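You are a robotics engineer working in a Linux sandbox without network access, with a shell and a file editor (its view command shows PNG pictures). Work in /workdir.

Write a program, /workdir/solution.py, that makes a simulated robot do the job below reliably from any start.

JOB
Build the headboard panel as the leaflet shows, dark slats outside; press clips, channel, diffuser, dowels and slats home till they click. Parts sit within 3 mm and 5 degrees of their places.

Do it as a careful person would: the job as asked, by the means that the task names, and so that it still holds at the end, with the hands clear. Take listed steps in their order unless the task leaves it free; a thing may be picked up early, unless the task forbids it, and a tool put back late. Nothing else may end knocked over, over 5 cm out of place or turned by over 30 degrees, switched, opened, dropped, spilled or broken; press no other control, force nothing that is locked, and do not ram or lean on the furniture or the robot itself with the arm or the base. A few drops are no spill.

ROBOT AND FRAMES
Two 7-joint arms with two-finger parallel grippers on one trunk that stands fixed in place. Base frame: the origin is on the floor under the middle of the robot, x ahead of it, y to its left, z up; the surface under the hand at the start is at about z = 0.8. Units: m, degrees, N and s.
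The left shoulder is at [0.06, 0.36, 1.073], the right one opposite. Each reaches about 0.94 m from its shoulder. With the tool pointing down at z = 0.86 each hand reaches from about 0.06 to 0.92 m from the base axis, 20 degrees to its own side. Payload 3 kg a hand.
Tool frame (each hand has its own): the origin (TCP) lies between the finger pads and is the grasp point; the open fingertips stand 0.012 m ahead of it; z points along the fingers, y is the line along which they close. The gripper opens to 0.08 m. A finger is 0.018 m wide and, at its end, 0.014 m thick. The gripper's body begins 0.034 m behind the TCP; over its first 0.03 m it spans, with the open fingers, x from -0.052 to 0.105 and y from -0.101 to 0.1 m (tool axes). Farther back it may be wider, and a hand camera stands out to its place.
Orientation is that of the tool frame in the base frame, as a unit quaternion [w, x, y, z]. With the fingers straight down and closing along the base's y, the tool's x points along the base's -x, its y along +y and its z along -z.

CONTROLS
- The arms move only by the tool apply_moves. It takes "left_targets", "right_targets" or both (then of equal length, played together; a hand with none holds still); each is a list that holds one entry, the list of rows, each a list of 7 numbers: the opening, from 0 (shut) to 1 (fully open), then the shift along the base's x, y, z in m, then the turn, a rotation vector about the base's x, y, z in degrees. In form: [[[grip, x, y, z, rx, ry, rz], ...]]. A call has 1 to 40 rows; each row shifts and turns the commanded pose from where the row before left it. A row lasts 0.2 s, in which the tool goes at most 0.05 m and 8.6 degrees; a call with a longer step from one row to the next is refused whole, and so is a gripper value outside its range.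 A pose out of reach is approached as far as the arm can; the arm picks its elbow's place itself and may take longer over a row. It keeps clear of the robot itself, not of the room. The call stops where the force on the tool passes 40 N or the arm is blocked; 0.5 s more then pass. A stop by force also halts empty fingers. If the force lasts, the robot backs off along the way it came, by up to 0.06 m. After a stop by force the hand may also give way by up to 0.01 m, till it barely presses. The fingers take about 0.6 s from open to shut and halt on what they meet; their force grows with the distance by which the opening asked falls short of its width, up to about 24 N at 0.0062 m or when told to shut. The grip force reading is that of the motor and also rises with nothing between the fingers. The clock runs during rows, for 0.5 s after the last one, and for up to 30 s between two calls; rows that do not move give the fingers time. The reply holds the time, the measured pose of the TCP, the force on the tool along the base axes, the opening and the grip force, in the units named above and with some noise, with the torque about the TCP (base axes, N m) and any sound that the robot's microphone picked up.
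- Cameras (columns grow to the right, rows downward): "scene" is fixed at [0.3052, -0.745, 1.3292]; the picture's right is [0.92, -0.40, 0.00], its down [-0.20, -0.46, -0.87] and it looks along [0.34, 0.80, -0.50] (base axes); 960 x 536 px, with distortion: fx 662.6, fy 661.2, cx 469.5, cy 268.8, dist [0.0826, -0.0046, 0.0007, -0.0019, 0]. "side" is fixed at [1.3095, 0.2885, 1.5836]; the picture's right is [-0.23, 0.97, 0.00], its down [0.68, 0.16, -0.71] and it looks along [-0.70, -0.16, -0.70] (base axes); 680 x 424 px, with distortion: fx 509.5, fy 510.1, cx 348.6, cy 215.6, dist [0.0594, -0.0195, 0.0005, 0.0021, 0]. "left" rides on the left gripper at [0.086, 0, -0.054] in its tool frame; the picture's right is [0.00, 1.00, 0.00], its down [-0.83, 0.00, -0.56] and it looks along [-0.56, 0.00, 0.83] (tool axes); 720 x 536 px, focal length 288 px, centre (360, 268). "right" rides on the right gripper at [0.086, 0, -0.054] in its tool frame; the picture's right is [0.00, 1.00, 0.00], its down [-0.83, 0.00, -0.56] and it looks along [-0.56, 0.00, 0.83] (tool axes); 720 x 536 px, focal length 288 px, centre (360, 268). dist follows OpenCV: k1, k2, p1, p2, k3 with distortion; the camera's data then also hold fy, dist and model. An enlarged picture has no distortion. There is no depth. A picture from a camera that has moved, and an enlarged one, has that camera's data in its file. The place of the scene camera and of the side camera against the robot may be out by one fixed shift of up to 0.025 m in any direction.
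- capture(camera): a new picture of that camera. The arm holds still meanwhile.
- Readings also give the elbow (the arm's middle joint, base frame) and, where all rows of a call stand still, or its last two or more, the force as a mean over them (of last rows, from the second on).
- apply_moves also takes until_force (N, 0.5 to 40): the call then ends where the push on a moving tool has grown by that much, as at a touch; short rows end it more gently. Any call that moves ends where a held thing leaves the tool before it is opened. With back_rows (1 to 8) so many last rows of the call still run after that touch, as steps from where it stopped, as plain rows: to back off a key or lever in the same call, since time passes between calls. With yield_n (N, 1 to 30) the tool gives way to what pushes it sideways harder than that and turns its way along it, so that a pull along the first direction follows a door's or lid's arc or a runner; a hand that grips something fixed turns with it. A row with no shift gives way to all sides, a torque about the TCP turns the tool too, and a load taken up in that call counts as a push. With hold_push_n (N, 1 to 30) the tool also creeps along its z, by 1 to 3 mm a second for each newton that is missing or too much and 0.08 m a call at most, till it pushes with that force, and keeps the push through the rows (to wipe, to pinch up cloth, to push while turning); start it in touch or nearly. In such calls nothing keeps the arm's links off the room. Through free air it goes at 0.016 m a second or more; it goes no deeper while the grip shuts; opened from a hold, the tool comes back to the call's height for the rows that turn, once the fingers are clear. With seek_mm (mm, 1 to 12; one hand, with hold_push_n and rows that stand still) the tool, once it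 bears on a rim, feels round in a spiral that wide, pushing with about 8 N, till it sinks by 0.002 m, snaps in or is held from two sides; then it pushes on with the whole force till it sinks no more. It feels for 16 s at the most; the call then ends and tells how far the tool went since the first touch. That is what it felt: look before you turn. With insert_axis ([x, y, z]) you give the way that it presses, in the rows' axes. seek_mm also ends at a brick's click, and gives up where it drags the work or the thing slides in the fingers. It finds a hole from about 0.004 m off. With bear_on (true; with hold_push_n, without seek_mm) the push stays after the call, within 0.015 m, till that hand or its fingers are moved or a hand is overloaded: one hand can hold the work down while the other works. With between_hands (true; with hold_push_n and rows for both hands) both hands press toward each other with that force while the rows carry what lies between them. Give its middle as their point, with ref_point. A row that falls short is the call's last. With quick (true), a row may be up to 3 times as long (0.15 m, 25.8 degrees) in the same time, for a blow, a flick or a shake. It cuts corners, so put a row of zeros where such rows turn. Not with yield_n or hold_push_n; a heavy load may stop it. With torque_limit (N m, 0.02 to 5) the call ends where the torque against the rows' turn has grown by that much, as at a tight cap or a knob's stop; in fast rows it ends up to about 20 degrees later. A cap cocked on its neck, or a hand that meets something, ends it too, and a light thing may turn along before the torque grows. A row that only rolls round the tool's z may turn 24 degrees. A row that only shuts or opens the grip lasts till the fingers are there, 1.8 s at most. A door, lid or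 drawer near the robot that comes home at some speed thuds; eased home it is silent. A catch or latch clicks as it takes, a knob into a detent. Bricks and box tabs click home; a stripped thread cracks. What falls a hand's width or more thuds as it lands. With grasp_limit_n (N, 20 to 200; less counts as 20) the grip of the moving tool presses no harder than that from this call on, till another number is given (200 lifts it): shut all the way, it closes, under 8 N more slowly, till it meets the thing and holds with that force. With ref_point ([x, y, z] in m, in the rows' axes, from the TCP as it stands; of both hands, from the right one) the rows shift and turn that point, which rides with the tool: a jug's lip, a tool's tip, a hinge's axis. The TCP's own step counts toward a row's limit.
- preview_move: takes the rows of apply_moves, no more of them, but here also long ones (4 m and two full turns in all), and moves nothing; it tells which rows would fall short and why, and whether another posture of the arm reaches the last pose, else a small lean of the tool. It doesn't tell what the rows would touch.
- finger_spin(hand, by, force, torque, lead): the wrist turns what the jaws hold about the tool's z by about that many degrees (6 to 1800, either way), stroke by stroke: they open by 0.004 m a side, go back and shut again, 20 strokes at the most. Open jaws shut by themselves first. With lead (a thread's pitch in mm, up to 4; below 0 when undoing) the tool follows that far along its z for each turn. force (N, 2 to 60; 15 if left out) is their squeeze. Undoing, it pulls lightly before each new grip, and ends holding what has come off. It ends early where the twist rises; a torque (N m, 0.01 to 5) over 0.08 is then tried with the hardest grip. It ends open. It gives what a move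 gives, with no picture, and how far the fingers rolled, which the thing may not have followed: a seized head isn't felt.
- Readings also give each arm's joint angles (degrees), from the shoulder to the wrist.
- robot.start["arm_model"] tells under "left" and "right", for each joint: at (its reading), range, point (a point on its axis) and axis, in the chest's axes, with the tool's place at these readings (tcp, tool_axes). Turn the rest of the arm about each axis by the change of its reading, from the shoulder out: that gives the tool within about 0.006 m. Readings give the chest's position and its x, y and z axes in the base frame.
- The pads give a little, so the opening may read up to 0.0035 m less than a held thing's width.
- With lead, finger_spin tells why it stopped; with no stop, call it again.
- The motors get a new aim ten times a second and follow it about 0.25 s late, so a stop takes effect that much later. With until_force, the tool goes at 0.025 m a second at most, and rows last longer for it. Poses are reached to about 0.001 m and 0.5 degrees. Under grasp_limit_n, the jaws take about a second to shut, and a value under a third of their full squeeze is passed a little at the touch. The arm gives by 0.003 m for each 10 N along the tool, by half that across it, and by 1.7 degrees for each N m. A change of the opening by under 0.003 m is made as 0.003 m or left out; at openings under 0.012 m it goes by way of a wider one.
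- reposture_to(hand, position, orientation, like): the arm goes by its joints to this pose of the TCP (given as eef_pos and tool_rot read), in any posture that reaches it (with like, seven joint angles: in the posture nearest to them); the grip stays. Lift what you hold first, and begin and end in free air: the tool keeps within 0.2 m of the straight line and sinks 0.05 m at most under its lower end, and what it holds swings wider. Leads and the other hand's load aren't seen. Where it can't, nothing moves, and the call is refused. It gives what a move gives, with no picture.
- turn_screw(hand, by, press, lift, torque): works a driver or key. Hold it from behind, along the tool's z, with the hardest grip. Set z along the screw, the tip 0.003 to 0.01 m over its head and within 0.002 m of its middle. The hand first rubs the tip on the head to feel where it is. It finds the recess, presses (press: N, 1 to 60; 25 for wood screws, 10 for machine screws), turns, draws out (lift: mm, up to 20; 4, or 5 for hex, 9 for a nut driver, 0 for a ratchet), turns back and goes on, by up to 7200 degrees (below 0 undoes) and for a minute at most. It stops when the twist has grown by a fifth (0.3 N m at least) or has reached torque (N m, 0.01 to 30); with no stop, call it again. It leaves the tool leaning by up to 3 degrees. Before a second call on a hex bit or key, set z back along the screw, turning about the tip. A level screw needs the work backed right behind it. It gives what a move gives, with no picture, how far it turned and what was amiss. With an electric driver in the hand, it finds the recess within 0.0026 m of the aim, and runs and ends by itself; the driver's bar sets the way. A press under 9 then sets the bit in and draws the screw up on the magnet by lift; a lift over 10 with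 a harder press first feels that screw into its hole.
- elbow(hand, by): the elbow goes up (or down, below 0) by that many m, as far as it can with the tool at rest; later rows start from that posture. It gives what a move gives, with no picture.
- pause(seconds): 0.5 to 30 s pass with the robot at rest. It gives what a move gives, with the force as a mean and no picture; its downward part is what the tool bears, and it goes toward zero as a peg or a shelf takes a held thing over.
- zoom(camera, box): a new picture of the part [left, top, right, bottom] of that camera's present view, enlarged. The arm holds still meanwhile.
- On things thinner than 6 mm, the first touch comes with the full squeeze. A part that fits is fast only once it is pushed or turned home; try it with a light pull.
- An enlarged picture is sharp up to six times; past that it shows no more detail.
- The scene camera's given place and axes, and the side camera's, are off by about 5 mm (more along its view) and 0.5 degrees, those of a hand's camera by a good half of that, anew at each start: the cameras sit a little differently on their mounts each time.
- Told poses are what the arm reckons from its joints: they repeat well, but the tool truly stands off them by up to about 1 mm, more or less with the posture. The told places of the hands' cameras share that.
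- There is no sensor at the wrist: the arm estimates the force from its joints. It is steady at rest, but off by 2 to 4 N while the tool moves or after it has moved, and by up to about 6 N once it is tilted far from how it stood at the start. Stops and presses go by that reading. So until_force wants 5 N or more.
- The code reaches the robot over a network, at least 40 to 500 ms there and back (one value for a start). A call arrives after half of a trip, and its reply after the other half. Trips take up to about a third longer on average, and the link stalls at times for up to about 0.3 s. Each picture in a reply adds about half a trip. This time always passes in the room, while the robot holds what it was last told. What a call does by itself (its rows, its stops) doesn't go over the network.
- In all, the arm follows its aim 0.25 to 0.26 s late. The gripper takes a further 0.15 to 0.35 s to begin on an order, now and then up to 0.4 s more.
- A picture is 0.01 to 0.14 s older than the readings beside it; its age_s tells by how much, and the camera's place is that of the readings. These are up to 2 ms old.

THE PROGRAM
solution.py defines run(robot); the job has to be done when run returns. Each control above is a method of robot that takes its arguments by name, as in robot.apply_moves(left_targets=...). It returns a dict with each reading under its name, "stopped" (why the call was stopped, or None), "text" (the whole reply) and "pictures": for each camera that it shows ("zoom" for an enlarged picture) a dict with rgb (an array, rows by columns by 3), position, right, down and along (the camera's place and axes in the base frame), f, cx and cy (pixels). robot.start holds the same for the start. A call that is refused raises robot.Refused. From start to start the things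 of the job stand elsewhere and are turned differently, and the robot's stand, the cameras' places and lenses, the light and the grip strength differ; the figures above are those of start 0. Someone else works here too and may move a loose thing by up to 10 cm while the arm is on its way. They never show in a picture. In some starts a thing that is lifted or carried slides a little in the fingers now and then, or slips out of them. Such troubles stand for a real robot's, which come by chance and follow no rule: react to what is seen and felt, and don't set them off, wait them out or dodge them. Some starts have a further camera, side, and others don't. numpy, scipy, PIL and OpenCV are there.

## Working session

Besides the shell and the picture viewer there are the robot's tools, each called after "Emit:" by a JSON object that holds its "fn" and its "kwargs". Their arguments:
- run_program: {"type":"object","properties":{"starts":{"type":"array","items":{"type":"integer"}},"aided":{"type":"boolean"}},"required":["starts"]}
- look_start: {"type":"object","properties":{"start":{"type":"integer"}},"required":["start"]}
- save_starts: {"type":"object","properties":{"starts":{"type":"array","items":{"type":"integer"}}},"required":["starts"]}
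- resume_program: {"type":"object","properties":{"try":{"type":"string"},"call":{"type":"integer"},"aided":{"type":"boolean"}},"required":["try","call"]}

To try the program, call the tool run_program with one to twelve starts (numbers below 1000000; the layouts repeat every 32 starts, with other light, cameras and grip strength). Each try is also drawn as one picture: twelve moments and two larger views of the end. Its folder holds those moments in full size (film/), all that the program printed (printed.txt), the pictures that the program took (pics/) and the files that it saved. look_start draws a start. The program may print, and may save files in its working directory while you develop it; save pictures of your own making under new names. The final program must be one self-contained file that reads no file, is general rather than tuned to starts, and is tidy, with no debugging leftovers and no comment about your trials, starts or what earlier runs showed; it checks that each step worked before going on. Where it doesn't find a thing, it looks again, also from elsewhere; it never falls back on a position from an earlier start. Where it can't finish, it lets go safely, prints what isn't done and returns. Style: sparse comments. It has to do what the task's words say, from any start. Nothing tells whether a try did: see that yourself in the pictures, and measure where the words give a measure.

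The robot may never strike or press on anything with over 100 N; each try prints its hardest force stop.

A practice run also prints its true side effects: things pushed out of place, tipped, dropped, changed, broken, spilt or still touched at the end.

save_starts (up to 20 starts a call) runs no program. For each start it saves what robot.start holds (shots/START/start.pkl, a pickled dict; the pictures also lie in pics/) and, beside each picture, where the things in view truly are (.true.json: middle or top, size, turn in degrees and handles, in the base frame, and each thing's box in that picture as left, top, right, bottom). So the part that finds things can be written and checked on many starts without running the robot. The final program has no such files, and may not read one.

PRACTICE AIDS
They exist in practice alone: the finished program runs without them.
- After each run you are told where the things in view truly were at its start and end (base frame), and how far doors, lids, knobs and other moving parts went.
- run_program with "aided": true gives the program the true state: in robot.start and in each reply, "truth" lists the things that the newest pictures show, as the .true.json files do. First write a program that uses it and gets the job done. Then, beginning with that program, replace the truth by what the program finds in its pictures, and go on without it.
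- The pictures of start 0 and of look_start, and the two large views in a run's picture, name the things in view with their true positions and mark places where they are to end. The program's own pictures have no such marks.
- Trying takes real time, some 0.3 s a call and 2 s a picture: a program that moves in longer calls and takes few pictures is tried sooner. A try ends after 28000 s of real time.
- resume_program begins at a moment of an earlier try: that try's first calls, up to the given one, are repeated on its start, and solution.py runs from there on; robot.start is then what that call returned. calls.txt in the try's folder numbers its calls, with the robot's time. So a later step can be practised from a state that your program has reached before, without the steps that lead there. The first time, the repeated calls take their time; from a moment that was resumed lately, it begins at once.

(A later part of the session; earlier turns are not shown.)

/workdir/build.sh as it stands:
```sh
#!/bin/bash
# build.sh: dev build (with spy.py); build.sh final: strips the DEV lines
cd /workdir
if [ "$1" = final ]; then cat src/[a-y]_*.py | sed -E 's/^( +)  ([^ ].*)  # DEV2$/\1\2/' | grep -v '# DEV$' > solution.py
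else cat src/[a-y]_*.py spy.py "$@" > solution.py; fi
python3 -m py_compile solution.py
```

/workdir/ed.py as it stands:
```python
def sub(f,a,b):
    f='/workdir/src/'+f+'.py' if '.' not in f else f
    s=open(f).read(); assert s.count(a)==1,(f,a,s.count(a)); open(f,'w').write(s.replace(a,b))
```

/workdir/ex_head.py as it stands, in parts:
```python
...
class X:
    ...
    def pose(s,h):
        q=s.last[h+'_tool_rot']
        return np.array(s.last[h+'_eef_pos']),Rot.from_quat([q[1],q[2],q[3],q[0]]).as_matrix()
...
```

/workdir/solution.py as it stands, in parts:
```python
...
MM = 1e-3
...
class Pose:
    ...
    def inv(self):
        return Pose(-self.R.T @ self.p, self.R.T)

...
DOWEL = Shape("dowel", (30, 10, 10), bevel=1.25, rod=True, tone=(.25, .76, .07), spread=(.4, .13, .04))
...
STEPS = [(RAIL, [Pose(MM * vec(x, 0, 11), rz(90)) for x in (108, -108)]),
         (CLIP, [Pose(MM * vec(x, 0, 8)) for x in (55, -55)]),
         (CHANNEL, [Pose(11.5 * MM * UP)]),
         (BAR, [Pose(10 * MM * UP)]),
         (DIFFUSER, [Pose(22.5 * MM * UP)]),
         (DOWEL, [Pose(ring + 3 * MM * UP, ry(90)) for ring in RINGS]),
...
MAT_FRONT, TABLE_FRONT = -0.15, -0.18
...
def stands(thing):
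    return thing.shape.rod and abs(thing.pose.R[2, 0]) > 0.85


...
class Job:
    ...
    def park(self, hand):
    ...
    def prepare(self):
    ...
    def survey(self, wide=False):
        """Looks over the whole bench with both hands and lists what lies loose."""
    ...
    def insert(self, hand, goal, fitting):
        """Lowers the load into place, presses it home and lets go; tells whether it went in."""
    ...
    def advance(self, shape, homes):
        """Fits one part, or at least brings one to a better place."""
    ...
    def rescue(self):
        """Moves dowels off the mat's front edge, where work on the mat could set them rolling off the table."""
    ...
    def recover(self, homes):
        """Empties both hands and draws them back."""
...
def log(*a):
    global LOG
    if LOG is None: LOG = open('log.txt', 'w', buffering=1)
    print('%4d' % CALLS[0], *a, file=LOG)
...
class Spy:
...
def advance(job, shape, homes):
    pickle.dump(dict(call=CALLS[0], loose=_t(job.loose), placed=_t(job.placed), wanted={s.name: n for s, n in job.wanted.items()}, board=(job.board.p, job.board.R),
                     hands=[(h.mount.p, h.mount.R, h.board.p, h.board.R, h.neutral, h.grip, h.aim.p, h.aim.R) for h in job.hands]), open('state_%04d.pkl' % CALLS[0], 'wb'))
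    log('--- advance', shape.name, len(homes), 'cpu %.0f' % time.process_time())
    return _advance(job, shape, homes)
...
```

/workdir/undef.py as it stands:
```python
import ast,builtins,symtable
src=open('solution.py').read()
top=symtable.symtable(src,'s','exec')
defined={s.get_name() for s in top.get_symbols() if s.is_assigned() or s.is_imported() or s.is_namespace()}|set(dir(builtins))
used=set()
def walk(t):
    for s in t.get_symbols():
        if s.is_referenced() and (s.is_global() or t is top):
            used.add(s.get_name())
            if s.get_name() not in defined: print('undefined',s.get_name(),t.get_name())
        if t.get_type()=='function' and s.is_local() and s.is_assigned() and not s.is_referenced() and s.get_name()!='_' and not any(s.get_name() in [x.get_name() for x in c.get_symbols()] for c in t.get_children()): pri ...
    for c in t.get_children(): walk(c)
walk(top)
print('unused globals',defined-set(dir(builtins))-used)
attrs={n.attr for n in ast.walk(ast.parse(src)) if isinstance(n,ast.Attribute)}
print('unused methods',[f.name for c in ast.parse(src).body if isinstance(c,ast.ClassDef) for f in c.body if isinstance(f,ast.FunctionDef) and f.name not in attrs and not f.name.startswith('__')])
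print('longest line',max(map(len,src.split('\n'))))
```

```bash
cd /workdir; cat > e1.py <<'EOF'
from ed import sub
sub('h_job',''' & (abs(places[:, 1]) - extent[1] > 0.15) & (places[:, 0] > -0.135 + 0.05 * shape.rod)
''',''' & (abs(places[:, 1]) - extent[1] > 0.15)
            on_mat &= places[:, 0] > -0.125 + 2.5 * (extent[1] - 5 * MM) * shape.rod - 0.1 * (not shape.rod)
''')
EOF
cat > e1.py <<'EOF'
from ed import sub
sub('h_job',''' & (abs(places[:, 1]) - extent[1] > 0.15) & (places[:, 0] > -0.135 + 0.05 * shape.rod)
''',''' & (abs(places[:, 1]) - extent[1] > 0.15)
            if shape.rod and extent[1] > 8 * MM:
                on_mat &= places[:, 0] > MAT_FRONT + 0.06
''')
EOF
python3 e1.py
cat > edge.py <<'EOF'


def run(robot):
    robot = Spy(robot)
    job = Job(robot)
    job.prepare()
    job.rescue()
    log("RESCUE DONE")
    STEPS.insert(0, STEPS.pop(5))
    homes = list(STEPS[0][1])
    choose, done = job.choose, []
    def at_edge(t):
        return t.shape.rod and not stands(t) and (job.board.inv() @ t.pose.p)[0] < -0.135 and abs((job.board.inv() @ t.pose.p)[1]) < 0.43
    def only(things, homes, hands=None):
        plan = choose([t for t in things if at_edge(t)], homes, hands)
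        return plan and (*plan[:4], False) if hands else plan
    job.choose = only
    slide = job.choose_slide
    job.choose_slide = lambda things: slide([t for t in things if at_edge(t)])
    for k in range(14):
        try:
            if job.stale:
                job.survey()
            if not any(map(at_edge, job.loose)):
                break
            job.advance(DOWEL, homes)
        except job.mishaps as trouble:
            log("TROUBLE", trouble, "" if isinstance(trouble, Trouble) else traceback.format_exc())
            print("Setback", trouble)
            job.recover(homes); job.stale = True
    for hand in job.hands:
        job.park(hand)
    print("left at edge", sum(map(at_edge, job.loose)), "dowels", sum(t.shape.rod for t in job.loose))
EOF
./build.sh edge.py; python3 undef.py | grep -v 'unused local'
```

```text
undefined self top
unused globals {'os', 'META', 'glob', '_', 'run'}
unused methods []
longest line 241
```

Emit:
{"fn": "run_program", "kwargs": {"starts": [16,17,22,19,20,228,232,107,237,227]}}

```text
start 16: the program ran to its end; ended at 296 s after 135 calls; force stops 0; side effects: none; picture: runs/040_start16/film.png
truly, at the start (base frame, m): oak edge rail middle [0.54, -0.345, 0.82], turned 0.0 degrees; oak edge rail middle [0.54, -0.4, 0.82], turned 0.0 degrees; yellow diode bar middle [0.575, -0.237, 0.813], turned -90.0 degrees; steel channel clip middle [0.401, -0.176, 0.817], turned 2.0 degrees; steel channel clip middle [0.409, -0.308, 0.817], turned 113.0 degrees; aluminium light channel middle [0.575, -0.185, 0.816], turned -90.0 degrees; opal diffuser middle [0.575, -0.289, 0.815], turned -90.0 degrees; slat dowel middle [0.419, 0.443, 0.805], turned -113.0 degrees; slat dowel middle [0.424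, 0.331, 0.824], turned 72.0 degrees; slat dowel middle [0.453, 0.404, 0.814], turned 55.0 degrees; slat dowel middle [0.432, 0.475, 0.805], turned -9.0 degrees; slat dowel middle [0.373, 0.324, 0.805], turned 104.0 degrees; slat dowel middle [0.379, 0.093, 0.805], turned 179.0 degrees; slat dowel middle [0.377, 0.013, 0.805], turned 145.0 degrees; slat dowel middle [0.45, 0.198, 0.814], turned -1.0 degrees; pale oak slat middle [0.566, 0.333, 0.818], turned 111.0 degrees
truly, at the end (base frame, m): oak edge rail middle [0.54, -0.345, 0.82], turned 0.0 degrees; oak edge rail middle [0.54, -0.4, 0.82], turned 0.0 degrees; yellow diode bar middle [0.575, -0.237, 0.813], turned -90.0 degrees; steel channel clip middle [0.401, -0.176, 0.817], turned 2.0 degrees; steel channel clip middle [0.409, -0.308, 0.817], turned 113.0 degrees; aluminium light channel middle [0.575, -0.185, 0.816], turned -90.0 degrees; opal diffuser middle [0.575, -0.289, 0.815], turned -90.0 degrees; slat dowel middle [0.419, 0.443, 0.805], turned -113.0 degrees; slat dowel middle [0.424, 0.331, 0.824], turned 72.0 degrees; slat dowel middle [0.453, 0.404, 0.814], turned 55.0 degrees; slat dowel middle [0.432, 0.475, 0.805], turned -9.0 degrees; slat dowel middle [0.51, 0.375, 0.814], turned 90.0 degrees; slat dowel middle [0.447, 0.03, 0.832], turned -180.0 degrees; slat dowel middle [0.497, -0.073, 0.832], turned 92.0 degrees; slat dowel middle [0.45, 0.198, 0.814], turned -1.0 degrees; pale oak slat middle [0.566, 0.333, 0.818], turned 111.0 degrees
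left at edge 0 dowels 8

start 17: the program ran to its end; ended at 285 s after 132 calls; force stops 0; side effects: none; picture: runs/040_start17/film.png
truly, at the start (base frame, m): oak edge rail middle [0.69, -0.395, 0.82], turned 0.0 degrees; oak edge rail middle [0.651, -0.468, 0.82], turned -6.0 degrees; yellow diode bar middle [0.725, -0.287, 0.813], turned -90.0 degrees; steel channel clip middle [0.617, -0.24, 0.817], turned -140.0 degrees; steel channel clip middle [0.58, -0.283, 0.817], turned -104.0 degrees; aluminium light channel middle [0.755, -0.246, 0.816], turned -84.0 degrees; opal diffuser middle [0.725, -0.339, 0.815], turned -90.0 degrees; slat dowel middle [0.584, 0.437, 0.805], turned -150.0 degrees; slat dowel middle [0.608, 0.375, 0.814], turned 131.0 degrees; slat dowel middle [0.732, 0.403, 0.805], turned -93.0 degrees; slat dowel middle [0.628, 0.425, 0.805], turned 61.0 degrees; slat dowel middle [0.517, 0.171, 0.805], turned -122.0 degrees; slat dowel middle [0.527, 0.226, 0.805], turned -145.0 degrees; slat dowel middle [0.575, 0.145, 0.824], turned -90.0 degrees; slat dowel middle [0.52, 0.156, 0.805], turned -128.0 degrees; pale oak slat middle [0.725, 0.335, 0.818], turned -90.0 degrees
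truly, at the end (base frame, m): oak edge rail middle [0.69, -0.395, 0.82], turned 0.0 degrees; oak edge rail middle [0.651, -0.468, 0.82], turned -6.0 degrees; yellow diode bar middle [0.725, -0.287, 0.813], turned -90.0 degrees; steel channel clip middle [0.617, -0.24, 0.817], turned -140.0 degrees; steel channel clip middle [0.58, -0.283, 0.817], turned -104.0 degrees; aluminium light channel middle [0.755, -0.246, 0.816], turned -84.0 degrees; opal diffuser middle [0.725, -0.339, 0.815], turned -90.0 degrees; slat dowel middle [0.584, 0.437, 0.805], turned -150.0 degrees; slat dowel middle [0.608, 0.375, 0.814], turned 131.0 degrees; slat dowel middle [0.732, 0.403, 0.805], turned -93.0 degrees; slat dowel middle [0.628, 0.425, 0.805], turned 61.0 degrees; slat dowel middle [0.646, 0.039, 0.832], turned -92.0 degrees; slat dowel middle [0.721, 0.055, 0.832], turned -92.0 degrees; slat dowel middle [0.575, 0.145, 0.824], turned -90.0 degrees; slat dowel middle [0.659, -0.005, 0.832], turned -90.0 degrees; pale oak slat middle [0.725, 0.335, 0.818], turned -90.0 degrees
left at edge 0 dowels 8

start 22: the program ran to its end; ended at 279 s after 128 calls; force stops 0; side effects: none; picture: runs/040_start22/film.png
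truly, at the start (base frame, m): oak edge rail middle [0.64, -0.395, 0.82], turned 0.0 degrees; oak edge rail middle [0.685, -0.457, 0.82], turned 7.0 degrees; yellow diode bar middle [0.675, -0.287, 0.813], turned -90.0 degrees; steel channel clip middle [0.507, -0.203, 0.817], turned 155.0 degrees; steel channel clip middle [0.483, -0.345, 0.814], turned 63.0 degrees; aluminium light channel middle [0.675, -0.235, 0.816], turned -90.0 degrees; opal diffuser middle [0.641, -0.327, 0.815], turned 92.0 degrees; slat dowel middle [0.77, 0.418, 0.805], turned -9.0 degrees; slat dowel middle [0.726, 0.402, 0.805], turned -150.0 degrees; slat dowel middle [0.726, 0.449, 0.805], turned 64.0 degrees; slat dowel middle [0.595, 0.439, 0.805], turned 97.0 degrees; slat dowel middle [0.496, 0.163, 0.814], turned -109.0 degrees; slat dowel middle [0.556, 0.231, 0.814], turned -33.0 degrees; slat dowel middle [0.486, -0.07, 0.812], turned -152.0 degrees; slat dowel middle [0.495, -0.024, 0.814], turned -87.0 degrees; pale oak slat middle [0.675, 0.335, 0.818], turned -90.0 degrees
truly, at the end (base frame, m): oak edge rail middle [0.64, -0.395, 0.82], turned 0.0 degrees; oak edge rail middle [0.685, -0.457, 0.82], turned 7.0 degrees; yellow diode bar middle [0.675, -0.287, 0.813], turned -90.0 degrees; steel channel clip middle [0.507, -0.203, 0.817], turned 155.0 degrees; steel channel clip middle [0.483, -0.345, 0.814], turned 63.0 degrees; aluminium light channel middle [0.675, -0.235, 0.816], turned -90.0 degrees; opal diffuser middle [0.641, -0.327, 0.815], turned 92.0 degrees; slat dowel middle [0.77, 0.418, 0.805], turned -9.0 degrees; slat dowel middle [0.726, 0.402, 0.805], turned -150.0 degrees; slat dowel middle [0.726, 0.449, 0.805], turned 64.0 degrees; slat dowel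 middle [0.595, 0.439, 0.805], turned 97.0 degrees; slat dowel middle [0.611, 0.056, 0.832], turned -90.0 degrees; slat dowel middle [0.556, 0.231, 0.814], turned -33.0 degrees; slat dowel middle [0.536, -0.258, 0.814], turned 90.0 degrees; slat dowel middle [0.55, -0.019, 0.832], turned 180.0 degrees; pale oak slat middle [0.675, 0.335, 0.818], turned -90.0 degrees
left at edge 0 dowels 8

start 19: the program ran to its end; ended at 270 s after 126 calls; force stops 0; side effects: none; picture: runs/040_start19/film.png
truly, at the start (base frame, m): oak edge rail middle [0.69, -0.295, 0.82], turned 0.0 degrees; oak edge rail middle [0.69, -0.35, 0.82], turned 0.0 degrees; yellow diode bar middle [0.725, -0.187, 0.813], turned -90.0 degrees; steel channel clip middle [0.586, -0.131, 0.817], turned -70.0 degrees; steel channel clip middle [0.531, -0.214, 0.813], turned -125.0 degrees; aluminium light channel middle [0.759, -0.132, 0.816], turned 97.0 degrees; opal diffuser middle [0.725, -0.239, 0.815], turned -90.0 degrees; slat dowel middle [0.821, 0.545, 0.805], turned -142.0 degrees; slat dowel middle [0.535, 0.355, 0.812], turned -168.0 degrees; slat dowel middle [0.671, 0.522, 0.805], turned -114.0 degrees; slat dowel middle [0.694, 0.477, 0.814], turned 60.0 degrees; slat dowel middle [0.553, 0.278, 0.814], turned -23.0 degrees; slat dowel middle [0.594, 0.21, 0.814], turned -1.0 degrees; slat dowel middle [0.606, 0.27, 0.814], turned -71.0 degrees; slat dowel middle [0.544, 0.24, 0.814], turned -54.0 degrees; pale oak slat middle [0.725, 0.435, 0.818], turned -90.0 degrees
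truly, at the end (base frame, m): oak edge rail middle [0.69, -0.295, 0.82], turned 0.0 degrees; oak edge rail middle [0.69, -0.35, 0.82], turned 0.0 degrees; yellow diode bar middle [0.725, -0.187, 0.813], turned -90.0 degrees; steel channel clip middle [0.586, -0.131, 0.817], turned -70.0 degrees; steel channel clip middle [0.531, -0.214, 0.813], turned -125.0 degrees; aluminium light channel middle [0.759, -0.132, 0.816], turned 97.0 degrees; opal diffuser middle [0.725, -0.239, 0.815], turned -90.0 degrees; slat dowel middle [0.821, 0.545, 0.805], turned -142.0 degrees; slat dowel middle [0.645, 0.365, 0.814], turned 91.0 degrees; slat dowel middle [0.671, 0.522, 0.805], turned -114.0 degrees; slat dowel middle [0.694, 0.477, 0.814], turned 60.0 degrees; slat dowel middle [0.691, 0.365, 0.814], turned -19.0 degrees; slat dowel middle [0.594, 0.21, 0.814], turned -1.0 degrees; slat dowel middle [0.606, 0.27, 0.814], turned -71.0 degrees; slat dowel middle [0.645, 0.14, 0.832], turned -90.0 degrees; pale oak slat middle [0.725, 0.435, 0.818], turned -90.0 degrees
left at edge 0 dowels 8

start 20: the program ran to its end; ended at 273 s after 125 calls; force stops 0; side effects: none; picture: runs/040_start20/film.png
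truly, at the start (base frame, m): oak edge rail middle [0.64, -0.295, 0.82], turned 0.0 degrees; oak edge rail middle [0.64, -0.35, 0.82], turned 0.0 degrees; yellow diode bar middle [0.675, -0.187, 0.813], turned -90.0 degrees; steel channel clip middle [0.519, -0.113, 0.817], turned 76.0 degrees; steel channel clip middle [0.517, -0.188, 0.817], turned 124.0 degrees; aluminium light channel middle [0.675, -0.135, 0.816], turned -90.0 degrees; opal diffuser middle [0.675, -0.239, 0.815], turned -90.0 degrees; slat dowel middle [0.593, 0.502, 0.805], turned -106.0 degrees; slat dowel middle [0.647, 0.474, 0.814], turned 28.0 degrees; slat dowel middle [0.685, 0.522, 0.805], turned 148.0 degrees; slat dowel middle [0.525, 0.347, 0.824], turned -90.0 degrees; slat dowel middle [0.476, 0.25, 0.805], turned -179.0 degrees; slat dowel middle [0.553, 0.227, 0.814], turned 36.0 degrees; slat dowel middle [0.478, 0.338, 0.805], turned -154.0 degrees; slat dowel middle [0.499, 0.016, 0.814], turned 113.0 degrees; pale oak slat middle [0.675, 0.435, 0.818], turned -90.0 degrees
truly, at the end (base frame, m): oak edge rail middle [0.64, -0.295, 0.82], turned 0.0 degrees; oak edge rail middle [0.64, -0.35, 0.82], turned 0.0 degrees; yellow diode bar middle [0.675, -0.187, 0.813], turned -90.0 degrees; steel channel clip middle [0.519, -0.113, 0.817], turned 76.0 degrees; steel channel clip middle [0.517, -0.188, 0.817], turned 124.0 degrees; aluminium light channel middle [0.675, -0.135, 0.816], turned -90.0 degrees; opal diffuser middle [0.675, -0.239, 0.815], turned -90.0 degrees; slat dowel middle [0.593, 0.502, 0.805], turned -106.0 degrees; slat dowel middle [0.647, 0.474, 0.814], turned 28.0 degrees; slat dowel middle [0.685, 0.522, 0.805], turned 148.0 degrees; slat dowel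 middle [0.525, 0.347, 0.824], turned -90.0 degrees; slat dowel middle [0.595, 0.14, 0.832], turned 180.0 degrees; slat dowel middle [0.553, 0.227, 0.814], turned 36.0 degrees; slat dowel middle [0.64, 0.141, 0.832], turned -166.0 degrees; slat dowel middle [0.552, 0.021, 0.832], turned 180.0 degrees; pale oak slat middle [0.675, 0.435, 0.818], turned -90.0 degrees
left at edge 0 dowels 8

start 228: the program ran to its end; ended at 357 s after 166 calls; force stops 0; side effects: none; picture: runs/040_start228/film.png
truly, at the start (base frame, m): oak edge rail middle [0.69, -0.445, 0.82], turned 0.0 degrees; oak edge rail middle [0.69, -0.5, 0.82], turned 0.0 degrees; yellow diode bar middle [0.734, -0.321, 0.813], turned 90.0 degrees; steel channel clip middle [0.534, -0.314, 0.815], turned -133.0 degrees; steel channel clip middle [0.577, -0.391, 0.817], turned 128.0 degrees; aluminium light channel middle [0.725, -0.285, 0.816], turned -90.0 degrees; opal diffuser middle [0.725, -0.389, 0.815], turned -90.0 degrees; slat dowel middle [0.544, 0.306, 0.814], turned 4.0 degrees; slat dowel middle [0.693, 0.364, 0.805], turned 54.0 degrees; slat dowel middle [0.665, 0.376, 0.805], turned 165.0 degrees; slat dowel middle [0.52, 0.292, 0.805], turned -40.0 degrees; slat dowel middle [0.525, -0.116, 0.805], turned -145.0 degrees; slat dowel middle [0.61, 0.133, 0.814], turned -9.0 degrees; slat dowel middle [0.53, 0.096, 0.81], turned 150.0 degrees; slat dowel middle [0.528, 0.232, 0.805], turned 7.0 degrees; pale oak slat middle [0.725, 0.285, 0.818], turned -90.0 degrees
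truly, at the end (base frame, m): oak edge rail middle [0.69, -0.445, 0.82], turned 0.0 degrees; oak edge rail middle [0.69, -0.5, 0.82], turned 0.0 degrees; yellow diode bar middle [0.734, -0.321, 0.813], turned 90.0 degrees; steel channel clip middle [0.534, -0.314, 0.815], turned -133.0 degrees; steel channel clip middle [0.577, -0.391, 0.817], turned 127.0 degrees; aluminium light channel middle [0.725, -0.285, 0.816], turned -90.0 degrees; opal diffuser middle [0.725, -0.389, 0.815], turned -90.0 degrees; slat dowel middle [0.615, 0.261, 0.814], turned 91.0 degrees; slat dowel middle [0.693, 0.364, 0.805], turned 54.0 degrees; slat dowel middle [0.665, 0.376, 0.805], turned 165.0 degrees; slat dowel middle [0.659, 0.006, 0.832], turned -90.0 degrees; slat dowel middle [0.601, -0.084, 0.832], turned 2.0 degrees; slat dowel middle [0.61, 0.133, 0.814], turned -9.0 degrees; slat dowel middle [0.629, 0.181, 0.814], turned -91.0 degrees; slat dowel middle [0.613, -0.01, 0.832], turned -180.0 degrees; pale oak slat middle [0.725, 0.285, 0.818], turned -90.0 degrees
left at edge 0 dowels 8

start 232: the program ran to its end; ended at 311 s after 151 calls; force stops 0; side effects: none; picture: runs/040_start232/film.png
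truly, at the start (base frame, m): oak edge rail middle [0.64, -0.395, 0.82], turned 0.0 degrees; oak edge rail middle [0.691, -0.45, 0.82], turned 179.0 degrees; yellow diode bar middle [0.709, -0.297, 0.813], turned 85.0 degrees; steel channel clip middle [0.51, -0.445, 0.817], turned 63.0 degrees; steel channel clip middle [0.542, -0.324, 0.817], turned -136.0 degrees; aluminium light channel middle [0.675, -0.235, 0.816], turned -90.0 degrees; opal diffuser middle [0.675, -0.339, 0.815], turned -90.0 degrees; slat dowel middle [0.713, 0.403, 0.805], turned -118.0 degrees; slat dowel middle [0.512, 0.429, 0.805], turned -146.0 degrees; slat dowel middle [0.595, 0.41, 0.805], turned 132.0 degrees; slat dowel middle [0.647, 0.415, 0.805], turned 0.0 degrees; slat dowel middle [0.474, 0.207, 0.805], turned -61.0 degrees; slat dowel middle [0.47, 0.182, 0.805], turned 115.0 degrees; slat dowel middle [0.466, 0.221, 0.805], turned 115.0 degrees; slat dowel middle [0.482, 0.015, 0.805], turned -169.0 degrees; pale oak slat middle [0.675, 0.335, 0.818], turned -90.0 degrees
truly, at the end (base frame, m): oak edge rail middle [0.64, -0.395, 0.82], turned 0.0 degrees; oak edge rail middle [0.691, -0.45, 0.82], turned 179.0 degrees; yellow diode bar middle [0.709, -0.297, 0.813], turned 85.0 degrees; steel channel clip middle [0.51, -0.445, 0.817], turned 63.0 degrees; steel channel clip middle [0.542, -0.324, 0.817], turned -136.0 degrees; aluminium light channel middle [0.675, -0.235, 0.816], turned -90.0 degrees; opal diffuser middle [0.675, -0.339, 0.815], turned -90.0 degrees; slat dowel middle [0.713, 0.403, 0.805], turned -118.0 degrees; slat dowel middle [0.512, 0.429, 0.805], turned -146.0 degrees; slat dowel middle [0.595, 0.41, 0.805], turned 132.0 degrees; slat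 dowel middle [0.647, 0.415, 0.805], turned 0.0 degrees; slat dowel middle [0.669, 0.05, 0.832], turned -90.0 degrees; slat dowel middle [0.595, 0.039, 0.832], turned 89.0 degrees; slat dowel middle [0.668, 0.06, 0.832], turned 90.0 degrees; slat dowel middle [0.551, -0.02, 0.832], turned -171.0 degrees; pale oak slat middle [0.675, 0.335, 0.818], turned -90.0 degrees
left at edge 0 dowels 8

start 107: the program ran to its end; ended at 1536 s after 569 calls; force stops 0; side effects: none; picture: runs/040_start107/film.png
truly, at the start (base frame, m): oak edge rail middle [0.49, -0.295, 0.82], turned 0.0 degrees; oak edge rail middle [0.49, -0.35, 0.82], turned 0.0 degrees; yellow diode bar middle [0.525, -0.187, 0.813], turned -90.0 degrees; steel channel clip middle [0.402, -0.147, 0.817], turned 166.0 degrees; steel channel clip middle [0.398, -0.246, 0.817], turned 42.0 degrees; aluminium light channel middle [0.525, -0.135, 0.816], turned -90.0 degrees; opal diffuser middle [0.525, -0.239, 0.815], turned -90.0 degrees; slat dowel middle [0.345, 0.533, 0.805], turned -50.0 degrees; slat dowel middle [0.404, 0.536, 0.805], turned -134.0 degrees; slat dowel middle [0.349, 0.399, 0.814], turned -21.0 degrees; slat dowel middle [0.342, 0.476, 0.814], turned -46.0 degrees; slat dowel middle [0.313, 0.226, 0.805], turned -24.0 degrees; slat dowel middle [0.352, 0.24, 0.814], turned -25.0 degrees; slat dowel middle [0.345, 0.011, 0.814], turned -14.0 degrees; slat dowel middle [0.412, 0.198, 0.814], turned -53.0 degrees; pale oak slat middle [0.56, 0.471, 0.818], turned -116.0 degrees
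truly, at the end (base frame, m): oak edge rail middle [0.49, -0.295, 0.82], turned 0.0 degrees; oak edge rail middle [0.49, -0.35, 0.82], turned 0.0 degrees; yellow diode bar middle [0.525, -0.187, 0.813], turned -90.0 degrees; steel channel clip middle [0.402, -0.147, 0.817], turned 166.0 degrees; steel channel clip middle [0.398, -0.246, 0.817], turned 42.0 degrees; aluminium light channel middle [0.525, -0.135, 0.816], turned -90.0 degrees; opal diffuser middle [0.525, -0.239, 0.815], turned -90.0 degrees; slat dowel middle [0.345, 0.533, 0.805], turned -50.0 degrees; slat dowel middle [0.404, 0.536, 0.805], turned -134.0 degrees; slat dowel middle [0.349, 0.399, 0.814], turned -21.0 degrees; slat dowel middle [0.446, 0.441, 0.814], turned -90.0 degrees; slat dowel middle [0.313, 0.226, 0.805], turned -24.0 degrees; slat dowel middle [0.352, 0.24, 0.814], turned -25.0 degrees; slat dowel middle [0.345, 0.011, 0.814], turned -14.0 degrees; slat dowel middle [0.412, 0.198, 0.814], turned -53.0 degrees; pale oak slat middle [0.56, 0.471, 0.818], turned -116.0 degrees
Setback the left arm falls short
Setback the left arm falls short
Setback the left arm falls short
Setback the left arm falls short
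Setback the left arm falls short
Setback the left arm falls short
Setback the left arm falls short
Setback the left arm falls short
Setback the left arm falls short
Setback the left arm falls short
Setback the left arm falls short
Setback the left arm falls short
Setback the left arm falls short
Setback the left arm falls short
left at edge 4 dowels 8

start 237: the program ran to its end; ended at 369 s after 167 calls; force stops 0; side effects: none; picture: runs/040_start237/film.png
truly, at the start (base frame, m): oak edge rail middle [0.64, -0.295, 0.82], turned 0.0 degrees; oak edge rail middle [0.605, -0.383, 0.82], turned 157.0 degrees; yellow diode bar middle [0.675, -0.187, 0.813], turned -90.0 degrees; steel channel clip middle [0.518, -0.11, 0.817], turned -48.0 degrees; steel channel clip middle [0.502, -0.238, 0.817], turned 19.0 degrees; aluminium light channel middle [0.675, -0.135, 0.816], turned -90.0 degrees; opal diffuser middle [0.675, -0.239, 0.815], turned -90.0 degrees; slat dowel middle [0.576, 0.518, 0.805], turned -17.0 degrees; slat dowel middle [0.47, 0.458, 0.805], turned 148.0 degrees; slat dowel middle [0.611, 0.478, 0.814], turned -20.0 degrees; slat dowel middle [0.47, 0.345, 0.805], turned -170.0 degrees; slat dowel middle [0.55, 0.211, 0.814], turned -15.0 degrees; slat dowel middle [0.497, 0.319, 0.814], turned -16.0 degrees; slat dowel middle [0.465, 0.254, 0.805], turned 131.0 degrees; slat dowel middle [0.499, 0.215, 0.814], turned -32.0 degrees; pale oak slat middle [0.822, 0.545, 0.814], turned 17.0 degrees
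truly, at the end (base frame, m): oak edge rail middle [0.64, -0.295, 0.82], turned 0.0 degrees; oak edge rail middle [0.605, -0.383, 0.82], turned 157.0 degrees; yellow diode bar middle [0.675, -0.187, 0.813], turned -90.0 degrees; steel channel clip middle [0.518, -0.11, 0.817], turned -48.0 degrees; steel channel clip middle [0.502, -0.238, 0.817], turned 19.0 degrees; aluminium light channel middle [0.675, -0.135, 0.816], turned -90.0 degrees; opal diffuser middle [0.675, -0.239, 0.815], turned -90.0 degrees; slat dowel middle [0.576, 0.518, 0.805], turned -17.0 degrees; slat dowel middle [0.596, 0.426, 0.814], turned 90.0 degrees; slat dowel middle [0.611, 0.478, 0.814], turned -20.0 degrees; slat dowel middle [0.656, 0.44, 0.814], turned 180.0 degrees; slat dowel middle [0.55, 0.211, 0.814], turned -15.0 degrees; slat dowel middle [0.654, 0.14, 0.832], turned -5.0 degrees; slat dowel middle [0.594, 0.14, 0.832], turned 90.0 degrees; slat dowel middle [0.608, 0.096, 0.832], turned -90.0 degrees; pale oak slat middle [0.822, 0.545, 0.814], turned 17.0 degrees
left at edge 0 dowels 8

start 227: the program ran to its end; ended at 250 s after 115 calls; force stops 0; side effects: none; picture: runs/040_start227/film.png
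truly, at the start (base frame, m): oak edge rail middle [0.69, -0.245, 0.82], turned 0.0 degrees; oak edge rail middle [0.69, -0.3, 0.82], turned 0.0 degrees; yellow diode bar middle [0.725, -0.137, 0.813], turned -90.0 degrees; steel channel clip middle [0.532, -0.027, 0.814], turned 62.0 degrees; steel channel clip middle [0.582, -0.134, 0.817], turned -87.0 degrees; aluminium light channel middle [0.725, -0.085, 0.816], turned -90.0 degrees; opal diffuser middle [0.725, -0.189, 0.815], turned -90.0 degrees; slat dowel middle [0.822, 0.402, 0.814], turned 57.0 degrees; slat dowel middle [0.701, 0.422, 0.814], turned -21.0 degrees; slat dowel middle [0.673, 0.418, 0.814], turned -78.0 degrees; slat dowel middle [0.779, 0.575, 0.805], turned -106.0 degrees; slat dowel middle [0.609, 0.309, 0.814], turned 55.0 degrees; slat dowel middle [0.525, 0.291, 0.805], turned 143.0 degrees; slat dowel middle [0.644, 0.389, 0.814], turned 88.0 degrees; slat dowel middle [0.523, 0.47, 0.805], turned 130.0 degrees; pale oak slat middle [0.643, 0.565, 0.816], turned -9.0 degrees
truly, at the end (base frame, m): oak edge rail middle [0.69, -0.245, 0.82], turned 0.0 degrees; oak edge rail middle [0.69, -0.3, 0.82], turned 0.0 degrees; yellow diode bar middle [0.725, -0.137, 0.813], turned -90.0 degrees; steel channel clip middle [0.532, -0.027, 0.814], turned 62.0 degrees; steel channel clip middle [0.582, -0.134, 0.817], turned -87.0 degrees; aluminium light channel middle [0.725, -0.085, 0.816], turned -90.0 degrees; opal diffuser middle [0.725, -0.189, 0.815], turned -90.0 degrees; slat dowel middle [0.822, 0.402, 0.814], turned 57.0 degrees; slat dowel middle [0.701, 0.422, 0.814], turned -21.0 degrees; slat dowel middle [0.673, 0.418, 0.814], turned -78.0 degrees; slat dowel middle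 [0.779, 0.575, 0.805], turned -106.0 degrees; slat dowel middle [0.609, 0.309, 0.814], turned 55.0 degrees; slat dowel middle [0.646, 0.175, 0.832], turned 90.0 degrees; slat dowel middle [0.644, 0.389, 0.814], turned 88.0 degrees; slat dowel middle [0.675, 0.476, 0.814], turned 180.0 degrees; pale oak slat middle [0.643, 0.565, 0.816], turned -9.0 degrees
left at edge 0 dowels 8
```

```bash
cd /workdir; grep -v survey runs/040_start107/log.txt | cut -c1-220 | head -40; grep -n "short\|stopped" runs/040_start107/trace.txt | cut -c1-420 | head -8; for s in 16 17 22 19 20 228 232 237 227; do echo == $s; grep -E "rescue|plan|TROUBLE|slid|picked" runs/040_start$s/log.txt | cut -c1-150; done
```

```text
  23 calib right [489.9  50.  827.2] yaw -0.0 rv [0. 0.] 0.08
  45 calib left [489.8  49.7 827.1] yaw -0.2 rv [0. 0.] 0.06
  78 inspect left dowel [-149.4  425.7  -13. ] yaw 44.1 rv [0. 0.] moved 1.0 worth 0.91 last 0.89
  78 rescue left score 6.8 margin 4.0 opening 20.0 [-158.   417.3   -4.1] yaw 44.1 rv [0. 0.]
  82 picked left dowel width 8.6 of 10.0 off [ 0.3  0.  -0.8]
  84 set down left dowel [-45. 390. -13.] yaw 180.0 rv [180.   0.] tilt -0
  90 RESCUE DONE
  90 --- advance dowel 8 cpu 38
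  93 TROUBLE the left arm falls short 
 127 --- advance dowel 8 cpu 77
 129 TROUBLE the left arm falls short 
 163 --- advance dowel 8 cpu 117
 165 TROUBLE the left arm falls short 
 199 --- advance dowel 8 cpu 151
 201 TROUBLE the left arm falls short 
 235 --- advance dowel 8 cpu 186
 237 TROUBLE the left arm falls short 
 271 --- advance dowel 8 cpu 214
 273 TROUBLE the left arm falls short 
 307 --- advance dowel 8 cpu 246
 309 TROUBLE the left arm falls short 
 343 --- advance dowel 8 cpu 284
 345 TROUBLE the left arm falls short 
 379 --- advance dowel 8 cpu 320
 381 TROUBLE the left arm falls short 
 416 --- advance dowel 8 cpu 351
 418 TROUBLE the left arm falls short 
 452 --- advance dowel 8 cpu 381
 454 TROUBLE the left arm falls short 
 488 --- advance dowel 8 cpu 419
 490 TROUBLE the left arm falls short 
 524 --- advance dowel 8 cpu 457
 526 TROUBLE the left arm falls short 
 561 --- advance dowel 8 cpu 488
 563 TROUBLE the left arm falls short 
55:87 t208 cpu38 rescue/set_down/feel/play l [433.7 440.2 822.3] F [-0.5 -0.3 -0.2] w8.6 [42.0, 10.0, -48.0, 158.0, 26.0, 17.0, -31.0] {'until_force': 5} ["stopped in row 5 (left hand): the force on the tool changed by as much as was asked; the commanded pose now lies on the row's line, as far along as the tool got"]
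== 16
  78 plan left dowel move score 11.9 margin 4.0 opening 20.0 [-179.2  321.3  -13.1] yaw 14.2 rv [0. 0.]
  82 picked left dowel width 8.6 of 10.0 off [-0.3  0.2  0. ]
  95 plan left dowel move score 6.0 margin 4.0 opening 40.0 [-164.5   92.9  -13.1] yaw -1.1 rv [-0. -0.]
 100 picked left dowel width 29.3 of 0.0 off [0.2 0.1 0.4]
 113 plan right dowel move score 0.6 margin 1.3 opening 16.3 [-174.9   -1.6  -12.9] yaw 55.4 rv [0. 0.]
 125 picked right dowel width 8.6 of 10.0 off [ 0.4 -0.   0.1]
== 17
  78 plan left dowel move score 5.1 margin 4.0 opening 20.0 [-188.7  230.7  -13.1] yaw -32.1 rv [ 0. -0.]
  82 picked left dowel width 8.8 of 10.0 off [-0.  -0.4 -1. ]
  95 plan right dowel move score 10.3 margin 4.0 opening 20.0 [-180.5  212.7  -12. ] yaw -37.6 rv [-0.  0.]
  99 picked right dowel width 8.5 of 10.0 off [-0.6 -0.1 -0.7]
 113 plan left dowel move score 0.6 margin 1.3 opening 16.3 [-175.   289.5  -13.1] yaw -54.8 rv [ 0. -0.]
 123 picked left dowel width 8.8 of 10.0 off [-0.2  0.3  0.7]
== 22
  78 rescue right score 6.2 margin 5.0 opening 20.0 [-147.4  -23.     1.9] yaw 155.1 rv [ 0.  20.1]
  83 picked right dowel width 8.5 of 10.0 off [-0.4 -0.4  0.1]
  98 plan left dowel move score 12.0 margin 4.0 opening 20.0 [-157.3   24.8   -4.1] yaw 3.1 rv [0. 0.]
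 101 picked left dowel width 8.6 of 10.0 off [ 0.6  0.2 -1.8]
 114 plan left dowel move score 11.9 margin 4.0 opening 20.0 [-156.4  216.4   -4.1] yaw -18.6 rv [-0.  0.]
 119 picked left dowel width 8.5 of 10.0 off [-0.6 -0.3  0.1]
== 19
  78 rescue left score 4.6 margin 3.1 opening 23.7 [-167.6  306.1  -13.1] yaw 12.8 rv [0. 0.]
  83 picked left dowel width 8.7 of 10.0 off [ 0.4 -0.4 -0.1]
  96 plan right dowel move score 10.7 margin 4.0 opening 20.0 [-155.5  182.2   -4.1] yaw 36.5 rv [0. 0.]
  99 picked right dowel width 8.3 of 10.0 off [ 0.2  0.2 -0. ]
 113 plan left dowel move score -0.2 margin 3.5 opening 41.9 [-142.9  228.2   -4.1] yaw -3.9 rv [-0.  0.]
 117 picked left dowel width 29.2 of 0.0 off [-0.   0.1 -1.2]
== 20
  78 plan right dowel move score 11.9 margin 4.0 opening 20.0 [-151.8  -38.8   -3.9] yaw 22.9 rv [0. 0.]
  82 picked right dowel width 8.3 of 10.0 off [-0.7 -0.1  0.6]
  96 plan left dowel move score 6.7 margin 4.0 opening 40.0 [-164.8  199.6  -13.1] yaw 0.7 rv [-0. -0.]
  99 picked left dowel width 29.1 of 0.0 off [-0.6 -0.1 -0.9]
 112 plan left dowel move score 0.6 margin 2.8 opening 39.9 [-168.7  286.9  -13.1] yaw 11.9 rv [0. 0.]
 116 picked left dowel width 29.1 of 0.0 off [-0.1 -0.3 -0.9]
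== 228
  78 rescue left score 6.7 margin 3.5 opening 20.0 [-173.1  189.9  -13.6] yaw 26.7 rv [0. 0.]
  82 picked left dowel width 8.7 of 10.0 off [-0.2  0.5 -0.3]
  95 plan left dowel move score 11.8 margin 3.5 opening 18.5 [-177.8  383.4  -13.1] yaw 49.6 rv [-0. -0.]
 100 picked left dowel width 8.4 of 10.0 off [-0.3 -0.3  0.5]
 113 plan left dowel move score 11.1 margin 3.6 opening 22.5 [-146.5  420.4   -4.1] yaw -78.1 rv [-0. -0.]
 116 picked left dowel width 8.7 of 10.0 off [ 0.2  0.4 -0.7]
 129 plan left dowel move score 6.0 margin 4.0 opening 40.0 [-164.8  332.1  -13.1] yaw -2.0 rv [-0. -0.]
 135 picked left dowel width 29.1 of 0.0 off [ 0.1 -0.4  0. ]
 148 plan right dowel move score 2.4 margin 2.2 opening 17.2 [-175.8   -0.5  -12.8] yaw -55.3 rv [ 0. -0.]
 156 picked right dowel width 8.4 of 10.0 off [-0.2  0.2  0.1]
== 232
  78 plan left dowel move score 11.7 margin 4.0 opening 20.0 [-183.4  226.2  -13.1] yaw 24.1 rv [-0. -0.]
  81 picked left dowel width 8.4 of 10.0 off [-0.6 -0.1  0. ]
  94 plan left dowel move score 3.8 margin 3.4 opening 39.4 [-162.9   65.9  -13.1] yaw 1.0 rv [0. 0.]
  98 picked left dowel width 29.2 of 0.0 off [ 0.2  0.1 -0.6]
 111 plan left dowel move score 6.9 margin 4.0 opening 39.0 [-181.3  259.9  -13.1] yaw 28.8 rv [-0. -0.]
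 114 picked left dowel width 18.0 of 0.0 off [ 0.4 -0.5 -0.6]
== 237
  78 plan right dowel move score 10.5 margin 4.0 opening 20.0 [-183.6  195.5  -12.1] yaw 41.1 rv [-0. -0.]
  82 picked right dowel width 8.5 of 10.0 off [-0.   0.3 -0.6]
  96 plan left dowel move score 11.5 margin 3.5 opening 18.5 [-178.4  396.6  -13.1] yaw 58.2 rv [0. 0.]
  99 picked left dowel width 8.6 of 10.0 off [ 0.2  0.4 -1.2]
 112 plan left dowel move score 6.7 margin 4.0 opening 40.0 [-170.4  294.8  -13.1] yaw 9.7 rv [0. 0.]
 115 picked left dowel width 29.1 of 0.0 off [ 0.3  0.2 -0.9]
 129 plan right dowel move score 1.9 margin 1.3 opening 21.5 [-149.2  154.5   -3.1] yaw 43.6 rv [-0.  0.]
 140 picked right dowel width 8.5 of 10.0 off [ 0.  -0.   0.6]
 154 plan left dowel move score 5.1 margin 4.0 opening 40.5 [-147.9  269.4   -4.1] yaw -11.5 rv [ 0. -0.]
 158 picked left dowel width 29.1 of 0.0 off [-0.1  0.4 -0.5]
== 227
  78 plan left dowel move score 11.8 margin 3.9 opening 20.0 [-176.4  362.1  -13.1] yaw 40.5 rv [0. 0.]
  81 picked left dowel width 8.5 of 10.0 off [-0.6 -0.  -0.3]
  94 plan right dowel move score 4.9 margin 1.3 opening 16.3 [-174.8  180.6  -12.8] yaw 53.8 rv [-0. -0.]
 106 picked right dowel width 8.5 of 10.0 off [-0.5 -0.2 -0.2]
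```

```bash
cd /workdir; sed -n 42,64p runs/040_start107/trace.txt | cut -c1-330; grep -n "advance/inspect/go" runs/040_start107/trace.txt | sed -n 3,12p | cut -c1-400; grep -c . runs/040_start107/calls.txt; sed -n 91,94p runs/040_start107/calls.txt | cut -c1-600
```

```text
70 t136 cpu2 prepare/survey/go/play l [ 405.7  469.6 1027.6] F [ 0.   0.2 -1.1] w79.8 [-8.0, -30.0, -10.0, 155.0, -6.0, 55.0, -12.0]  
72 t140 cpu2 prepare/survey/go/play l [ 550.4  469.1 1027.7] F [-0.4  0.6 -1.1] w79.8 [-4.0, -5.0, -9.0, 131.0, -1.0, 54.0, -12.0]  
74 t143 cpu2 survey/park/go/play l [ 448.9  529.1 1060.5] F [-1.4 -0.1 -0.6] w79.8 [-9.0, -21.0, -14.0, 142.0, -6.0, 59.0, -19.0]  
75 t176 cpu33 rescue/inspect/go/play l [322.4 520.4 920.9] F [0.2 0.2 1. ] w79.8 [-23.0, -28.0, -10.0, 172.0, -8.0, 36.0, 19.0]  
77 t178 cpu33 rescue/inspect/go/play l [332.8 467.9 885.5] F [-1.   0.2 -0.1] w79.8 [7.0, -26.0, -38.0, 174.0, -31.0, 31.0, 44.0]  
79 t182 cpu35 rescue/pick/go/play l [332.3 467.7 885.4] F [-0.5  0.4 -0.2] w20.3 [8.0, -26.0, -40.0, 174.0, -33.0, 31.0, 44.0]  
80 t187 cpu35 pick/creep/feel/play l [331.6 467.3 823.4] F [-0.4 -0.3 -0.1] w20.3 [20.0, -6.0, -49.0, 174.0, -23.0, 11.0, 38.0] {'until_force': 7} 
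81 t188 cpu35 rescue/pick/settle/play l [333.4 467.6 822.2] F [-0.4 -0.4  0.3] w20.3 [21.0, -5.4, -49.8, 173.7, -21.9, 10.4, 36.8] {'until_force': 9} 
82 t191 cpu35 rescue/pick/set_opening/play l [333.4 467.6 822.2] F [-0.4  0.3  0.1] w8.6 [21.0, -5.0, -50.0, 174.0, -22.0, 10.0, 37.0]  
83 t193 cpu35 pick/creep/feel/play l [333.3 467.6 838.4] F [-0.9  1.  -1.6] w8.6 [15.0, -11.0, -46.0, 174.0, -30.0, 16.0, 42.0] {'until_force': 9} 
84 t195 cpu35 pick/carry/go/play l [333.2 467.4 884.9] F [0.5 0.  0. ] w8.6 [10.0, -27.0, -43.0, 173.0, -35.0, 32.0, 46.0]  
85 t202 cpu38 set_down/carry/go/play l [433.8 440.2 884.9] F [-0.2 -0.8 -1. ] w8.6 [41.0, -11.0, -57.0, 159.0, -20.0, 28.0, 2.0]  
86 t206 cpu38 set_down/creep/feel/play l [432.9 440.  827.9] F [ 0.6 -0.5  0.4] w8.6 [44.0, 8.0, -51.0, 158.0, 22.0, 17.0, -28.0] {'until_force': 7} 
87 t208 cpu38 rescue/set_down/feel/play l [433.7 440.2 822.3] F [-0.5 -0.3 -0.2] w8.6 [42.0, 10.0, -48.0, 158.0, 26.0, 17.0, -31.0] {'until_force': 5} ["stopped in row 5 (left hand): the force on the tool changed by as much as was asked; the commanded pose now lies on the row's line, as far along as the tool got"]
88 t210 cpu38 set_down/let_go/set_opening/play l [433.7 440.2 822.4] F [-0.5 -0.3  0. ] w20.5 [42.0, 10.0, -48.0, 158.0, 26.0, 17.0, -31.0]  
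89 t214 cpu38 set_down/let_go/feel/play l [433.7 440.4 884.6] F [-0.1  0.2 -0.8] w20.5 [41.0, -11.0, -57.0, 159.0, -20.0, 28.0, 2.0] {'until_force': 6} 
90 t216 cpu38 set_down/let_go/go/play l [433.5 440.3 884.5] F [-0.2  0.2 -0.7] w20.5 [41.0, -11.0, -57.0, 159.0, -20.0, 28.0, 2.0]  
91 t223 cpu43 advance/inspect/set_opening/play l [433.5 440.3 884.5] F [-0.1  0.2 -0.7] w69.4 [41.0, -11.0, -57.0, 159.0, -20.0, 28.0, 2.0]  
92 t228 cpu43 advance/inspect/go/play l [297.7 279.7 916.1] F [-0.7 -0.6 -1.1] w69.4 [-38.0, -99.0, 78.0, 174.0, 79.0, 100.0, 26.0]  
93 t230 cpu43 advance/inspect/go/play l [294.3 274.  918. ] F [-0.6  0.3 -0.9] w69.4 [-37.0, -99.0, 78.0, 174.0, 78.0, 101.0, 29.0] {'until_force': 8} 
94 t231 cpu43 <module>/run/recover/wait r [ 449.2 -430.2 1059.8] F [-1.1 -1.2  1.6] w79.8 [10.0, -28.0, -19.0, 147.0, -10.0, 60.0, -2.0]  
95 t233 cpu43 run/recover/go/play r [ 449.2 -430.2 1059.8] F [-1.  -1.1  1.6] w79.8 [10.0, -28.0, -19.0, 147.0, -10.0, 60.0, -2.0]  
96 t235 cpu43 <module>/run/recover/wait r [ 449.2 -430.2 1059.8] F [-1.  -1.1  1.7] w79.8 [10.0, -28.0, -19.0, 147.0, -10.0, 60.0, -2.0]  
84:128 t328 cpu82 advance/inspect/go/play l [294.8 283.3 931.4] F [ 0.2 -0.8  0.4] w79.6 [-39.0, -99.0, 74.0, 174.0, 75.0, 100.0, 28.0]  
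85:129 t330 cpu82 advance/inspect/go/play l [291.5 276.5 929.5] F [1.5 0.3 0.2] w79.6 [-37.0, -99.0, 74.0, 174.0, 75.0, 101.0, 31.0] {'until_force': 8} 
108:164 t427 cpu122 advance/inspect/go/play l [294.1 283.7 931.3] F [-0.9 -0.2  0.3] w79.6 [-38.0, -99.0, 74.0, 174.0, 75.0, 100.0, 28.0]  
109:165 t429 cpu122 advance/inspect/go/play l [290.6 273.8 928.5] F [0.3 1.4 0. ] w79.6 [-37.0, -99.0, 74.0, 174.0, 75.0, 101.0, 32.0] {'until_force': 8} 
132:200 t527 cpu157 advance/inspect/go/play l [294.9 284.  931.2] F [-0.1  2.3  0.2] w79.6 [-39.0, -99.0, 74.0, 174.0, 74.0, 100.0, 27.0]  
133:201 t529 cpu157 advance/inspect/go/play l [292.7 277.4 929.7] F [1.  1.9 0. ] w79.6 [-37.0, -99.0, 74.0, 174.0, 75.0, 101.0, 30.0] {'until_force': 8} 
156:236 t626 cpu191 advance/inspect/go/play l [294.4 284.1 932. ] F [-0.6  0.1  0.4] w79.6 [-39.0, -99.0, 74.0, 174.0, 74.0, 101.0, 28.0]  
157:237 t628 cpu191 advance/inspect/go/play l [292.5 277.3 929.5] F [0.3 1.7 0.1] w79.6 [-37.0, -99.0, 74.0, 174.0, 75.0, 101.0, 30.0] {'until_force': 8} 
180:272 t723 cpu219 advance/inspect/go/play l [294.  283.8 932.2] F [-0.4  1.7  0.5] w79.6 [-39.0, -99.0, 74.0, 174.0, 74.0, 101.0, 28.0]  
181:273 t724 cpu219 advance/inspect/go/play l [291.6 276.5 929.7] F [-0.4  1.3  1.3] w79.6 [-37.0, -99.0, 74.0, 174.0, 75.0, 101.0, 31.0] {'until_force': 8} 
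569
91 223.1 s apply_moves
92 228.2 s apply_moves
93 229.8 s apply_moves
94 231.3 s pause
```

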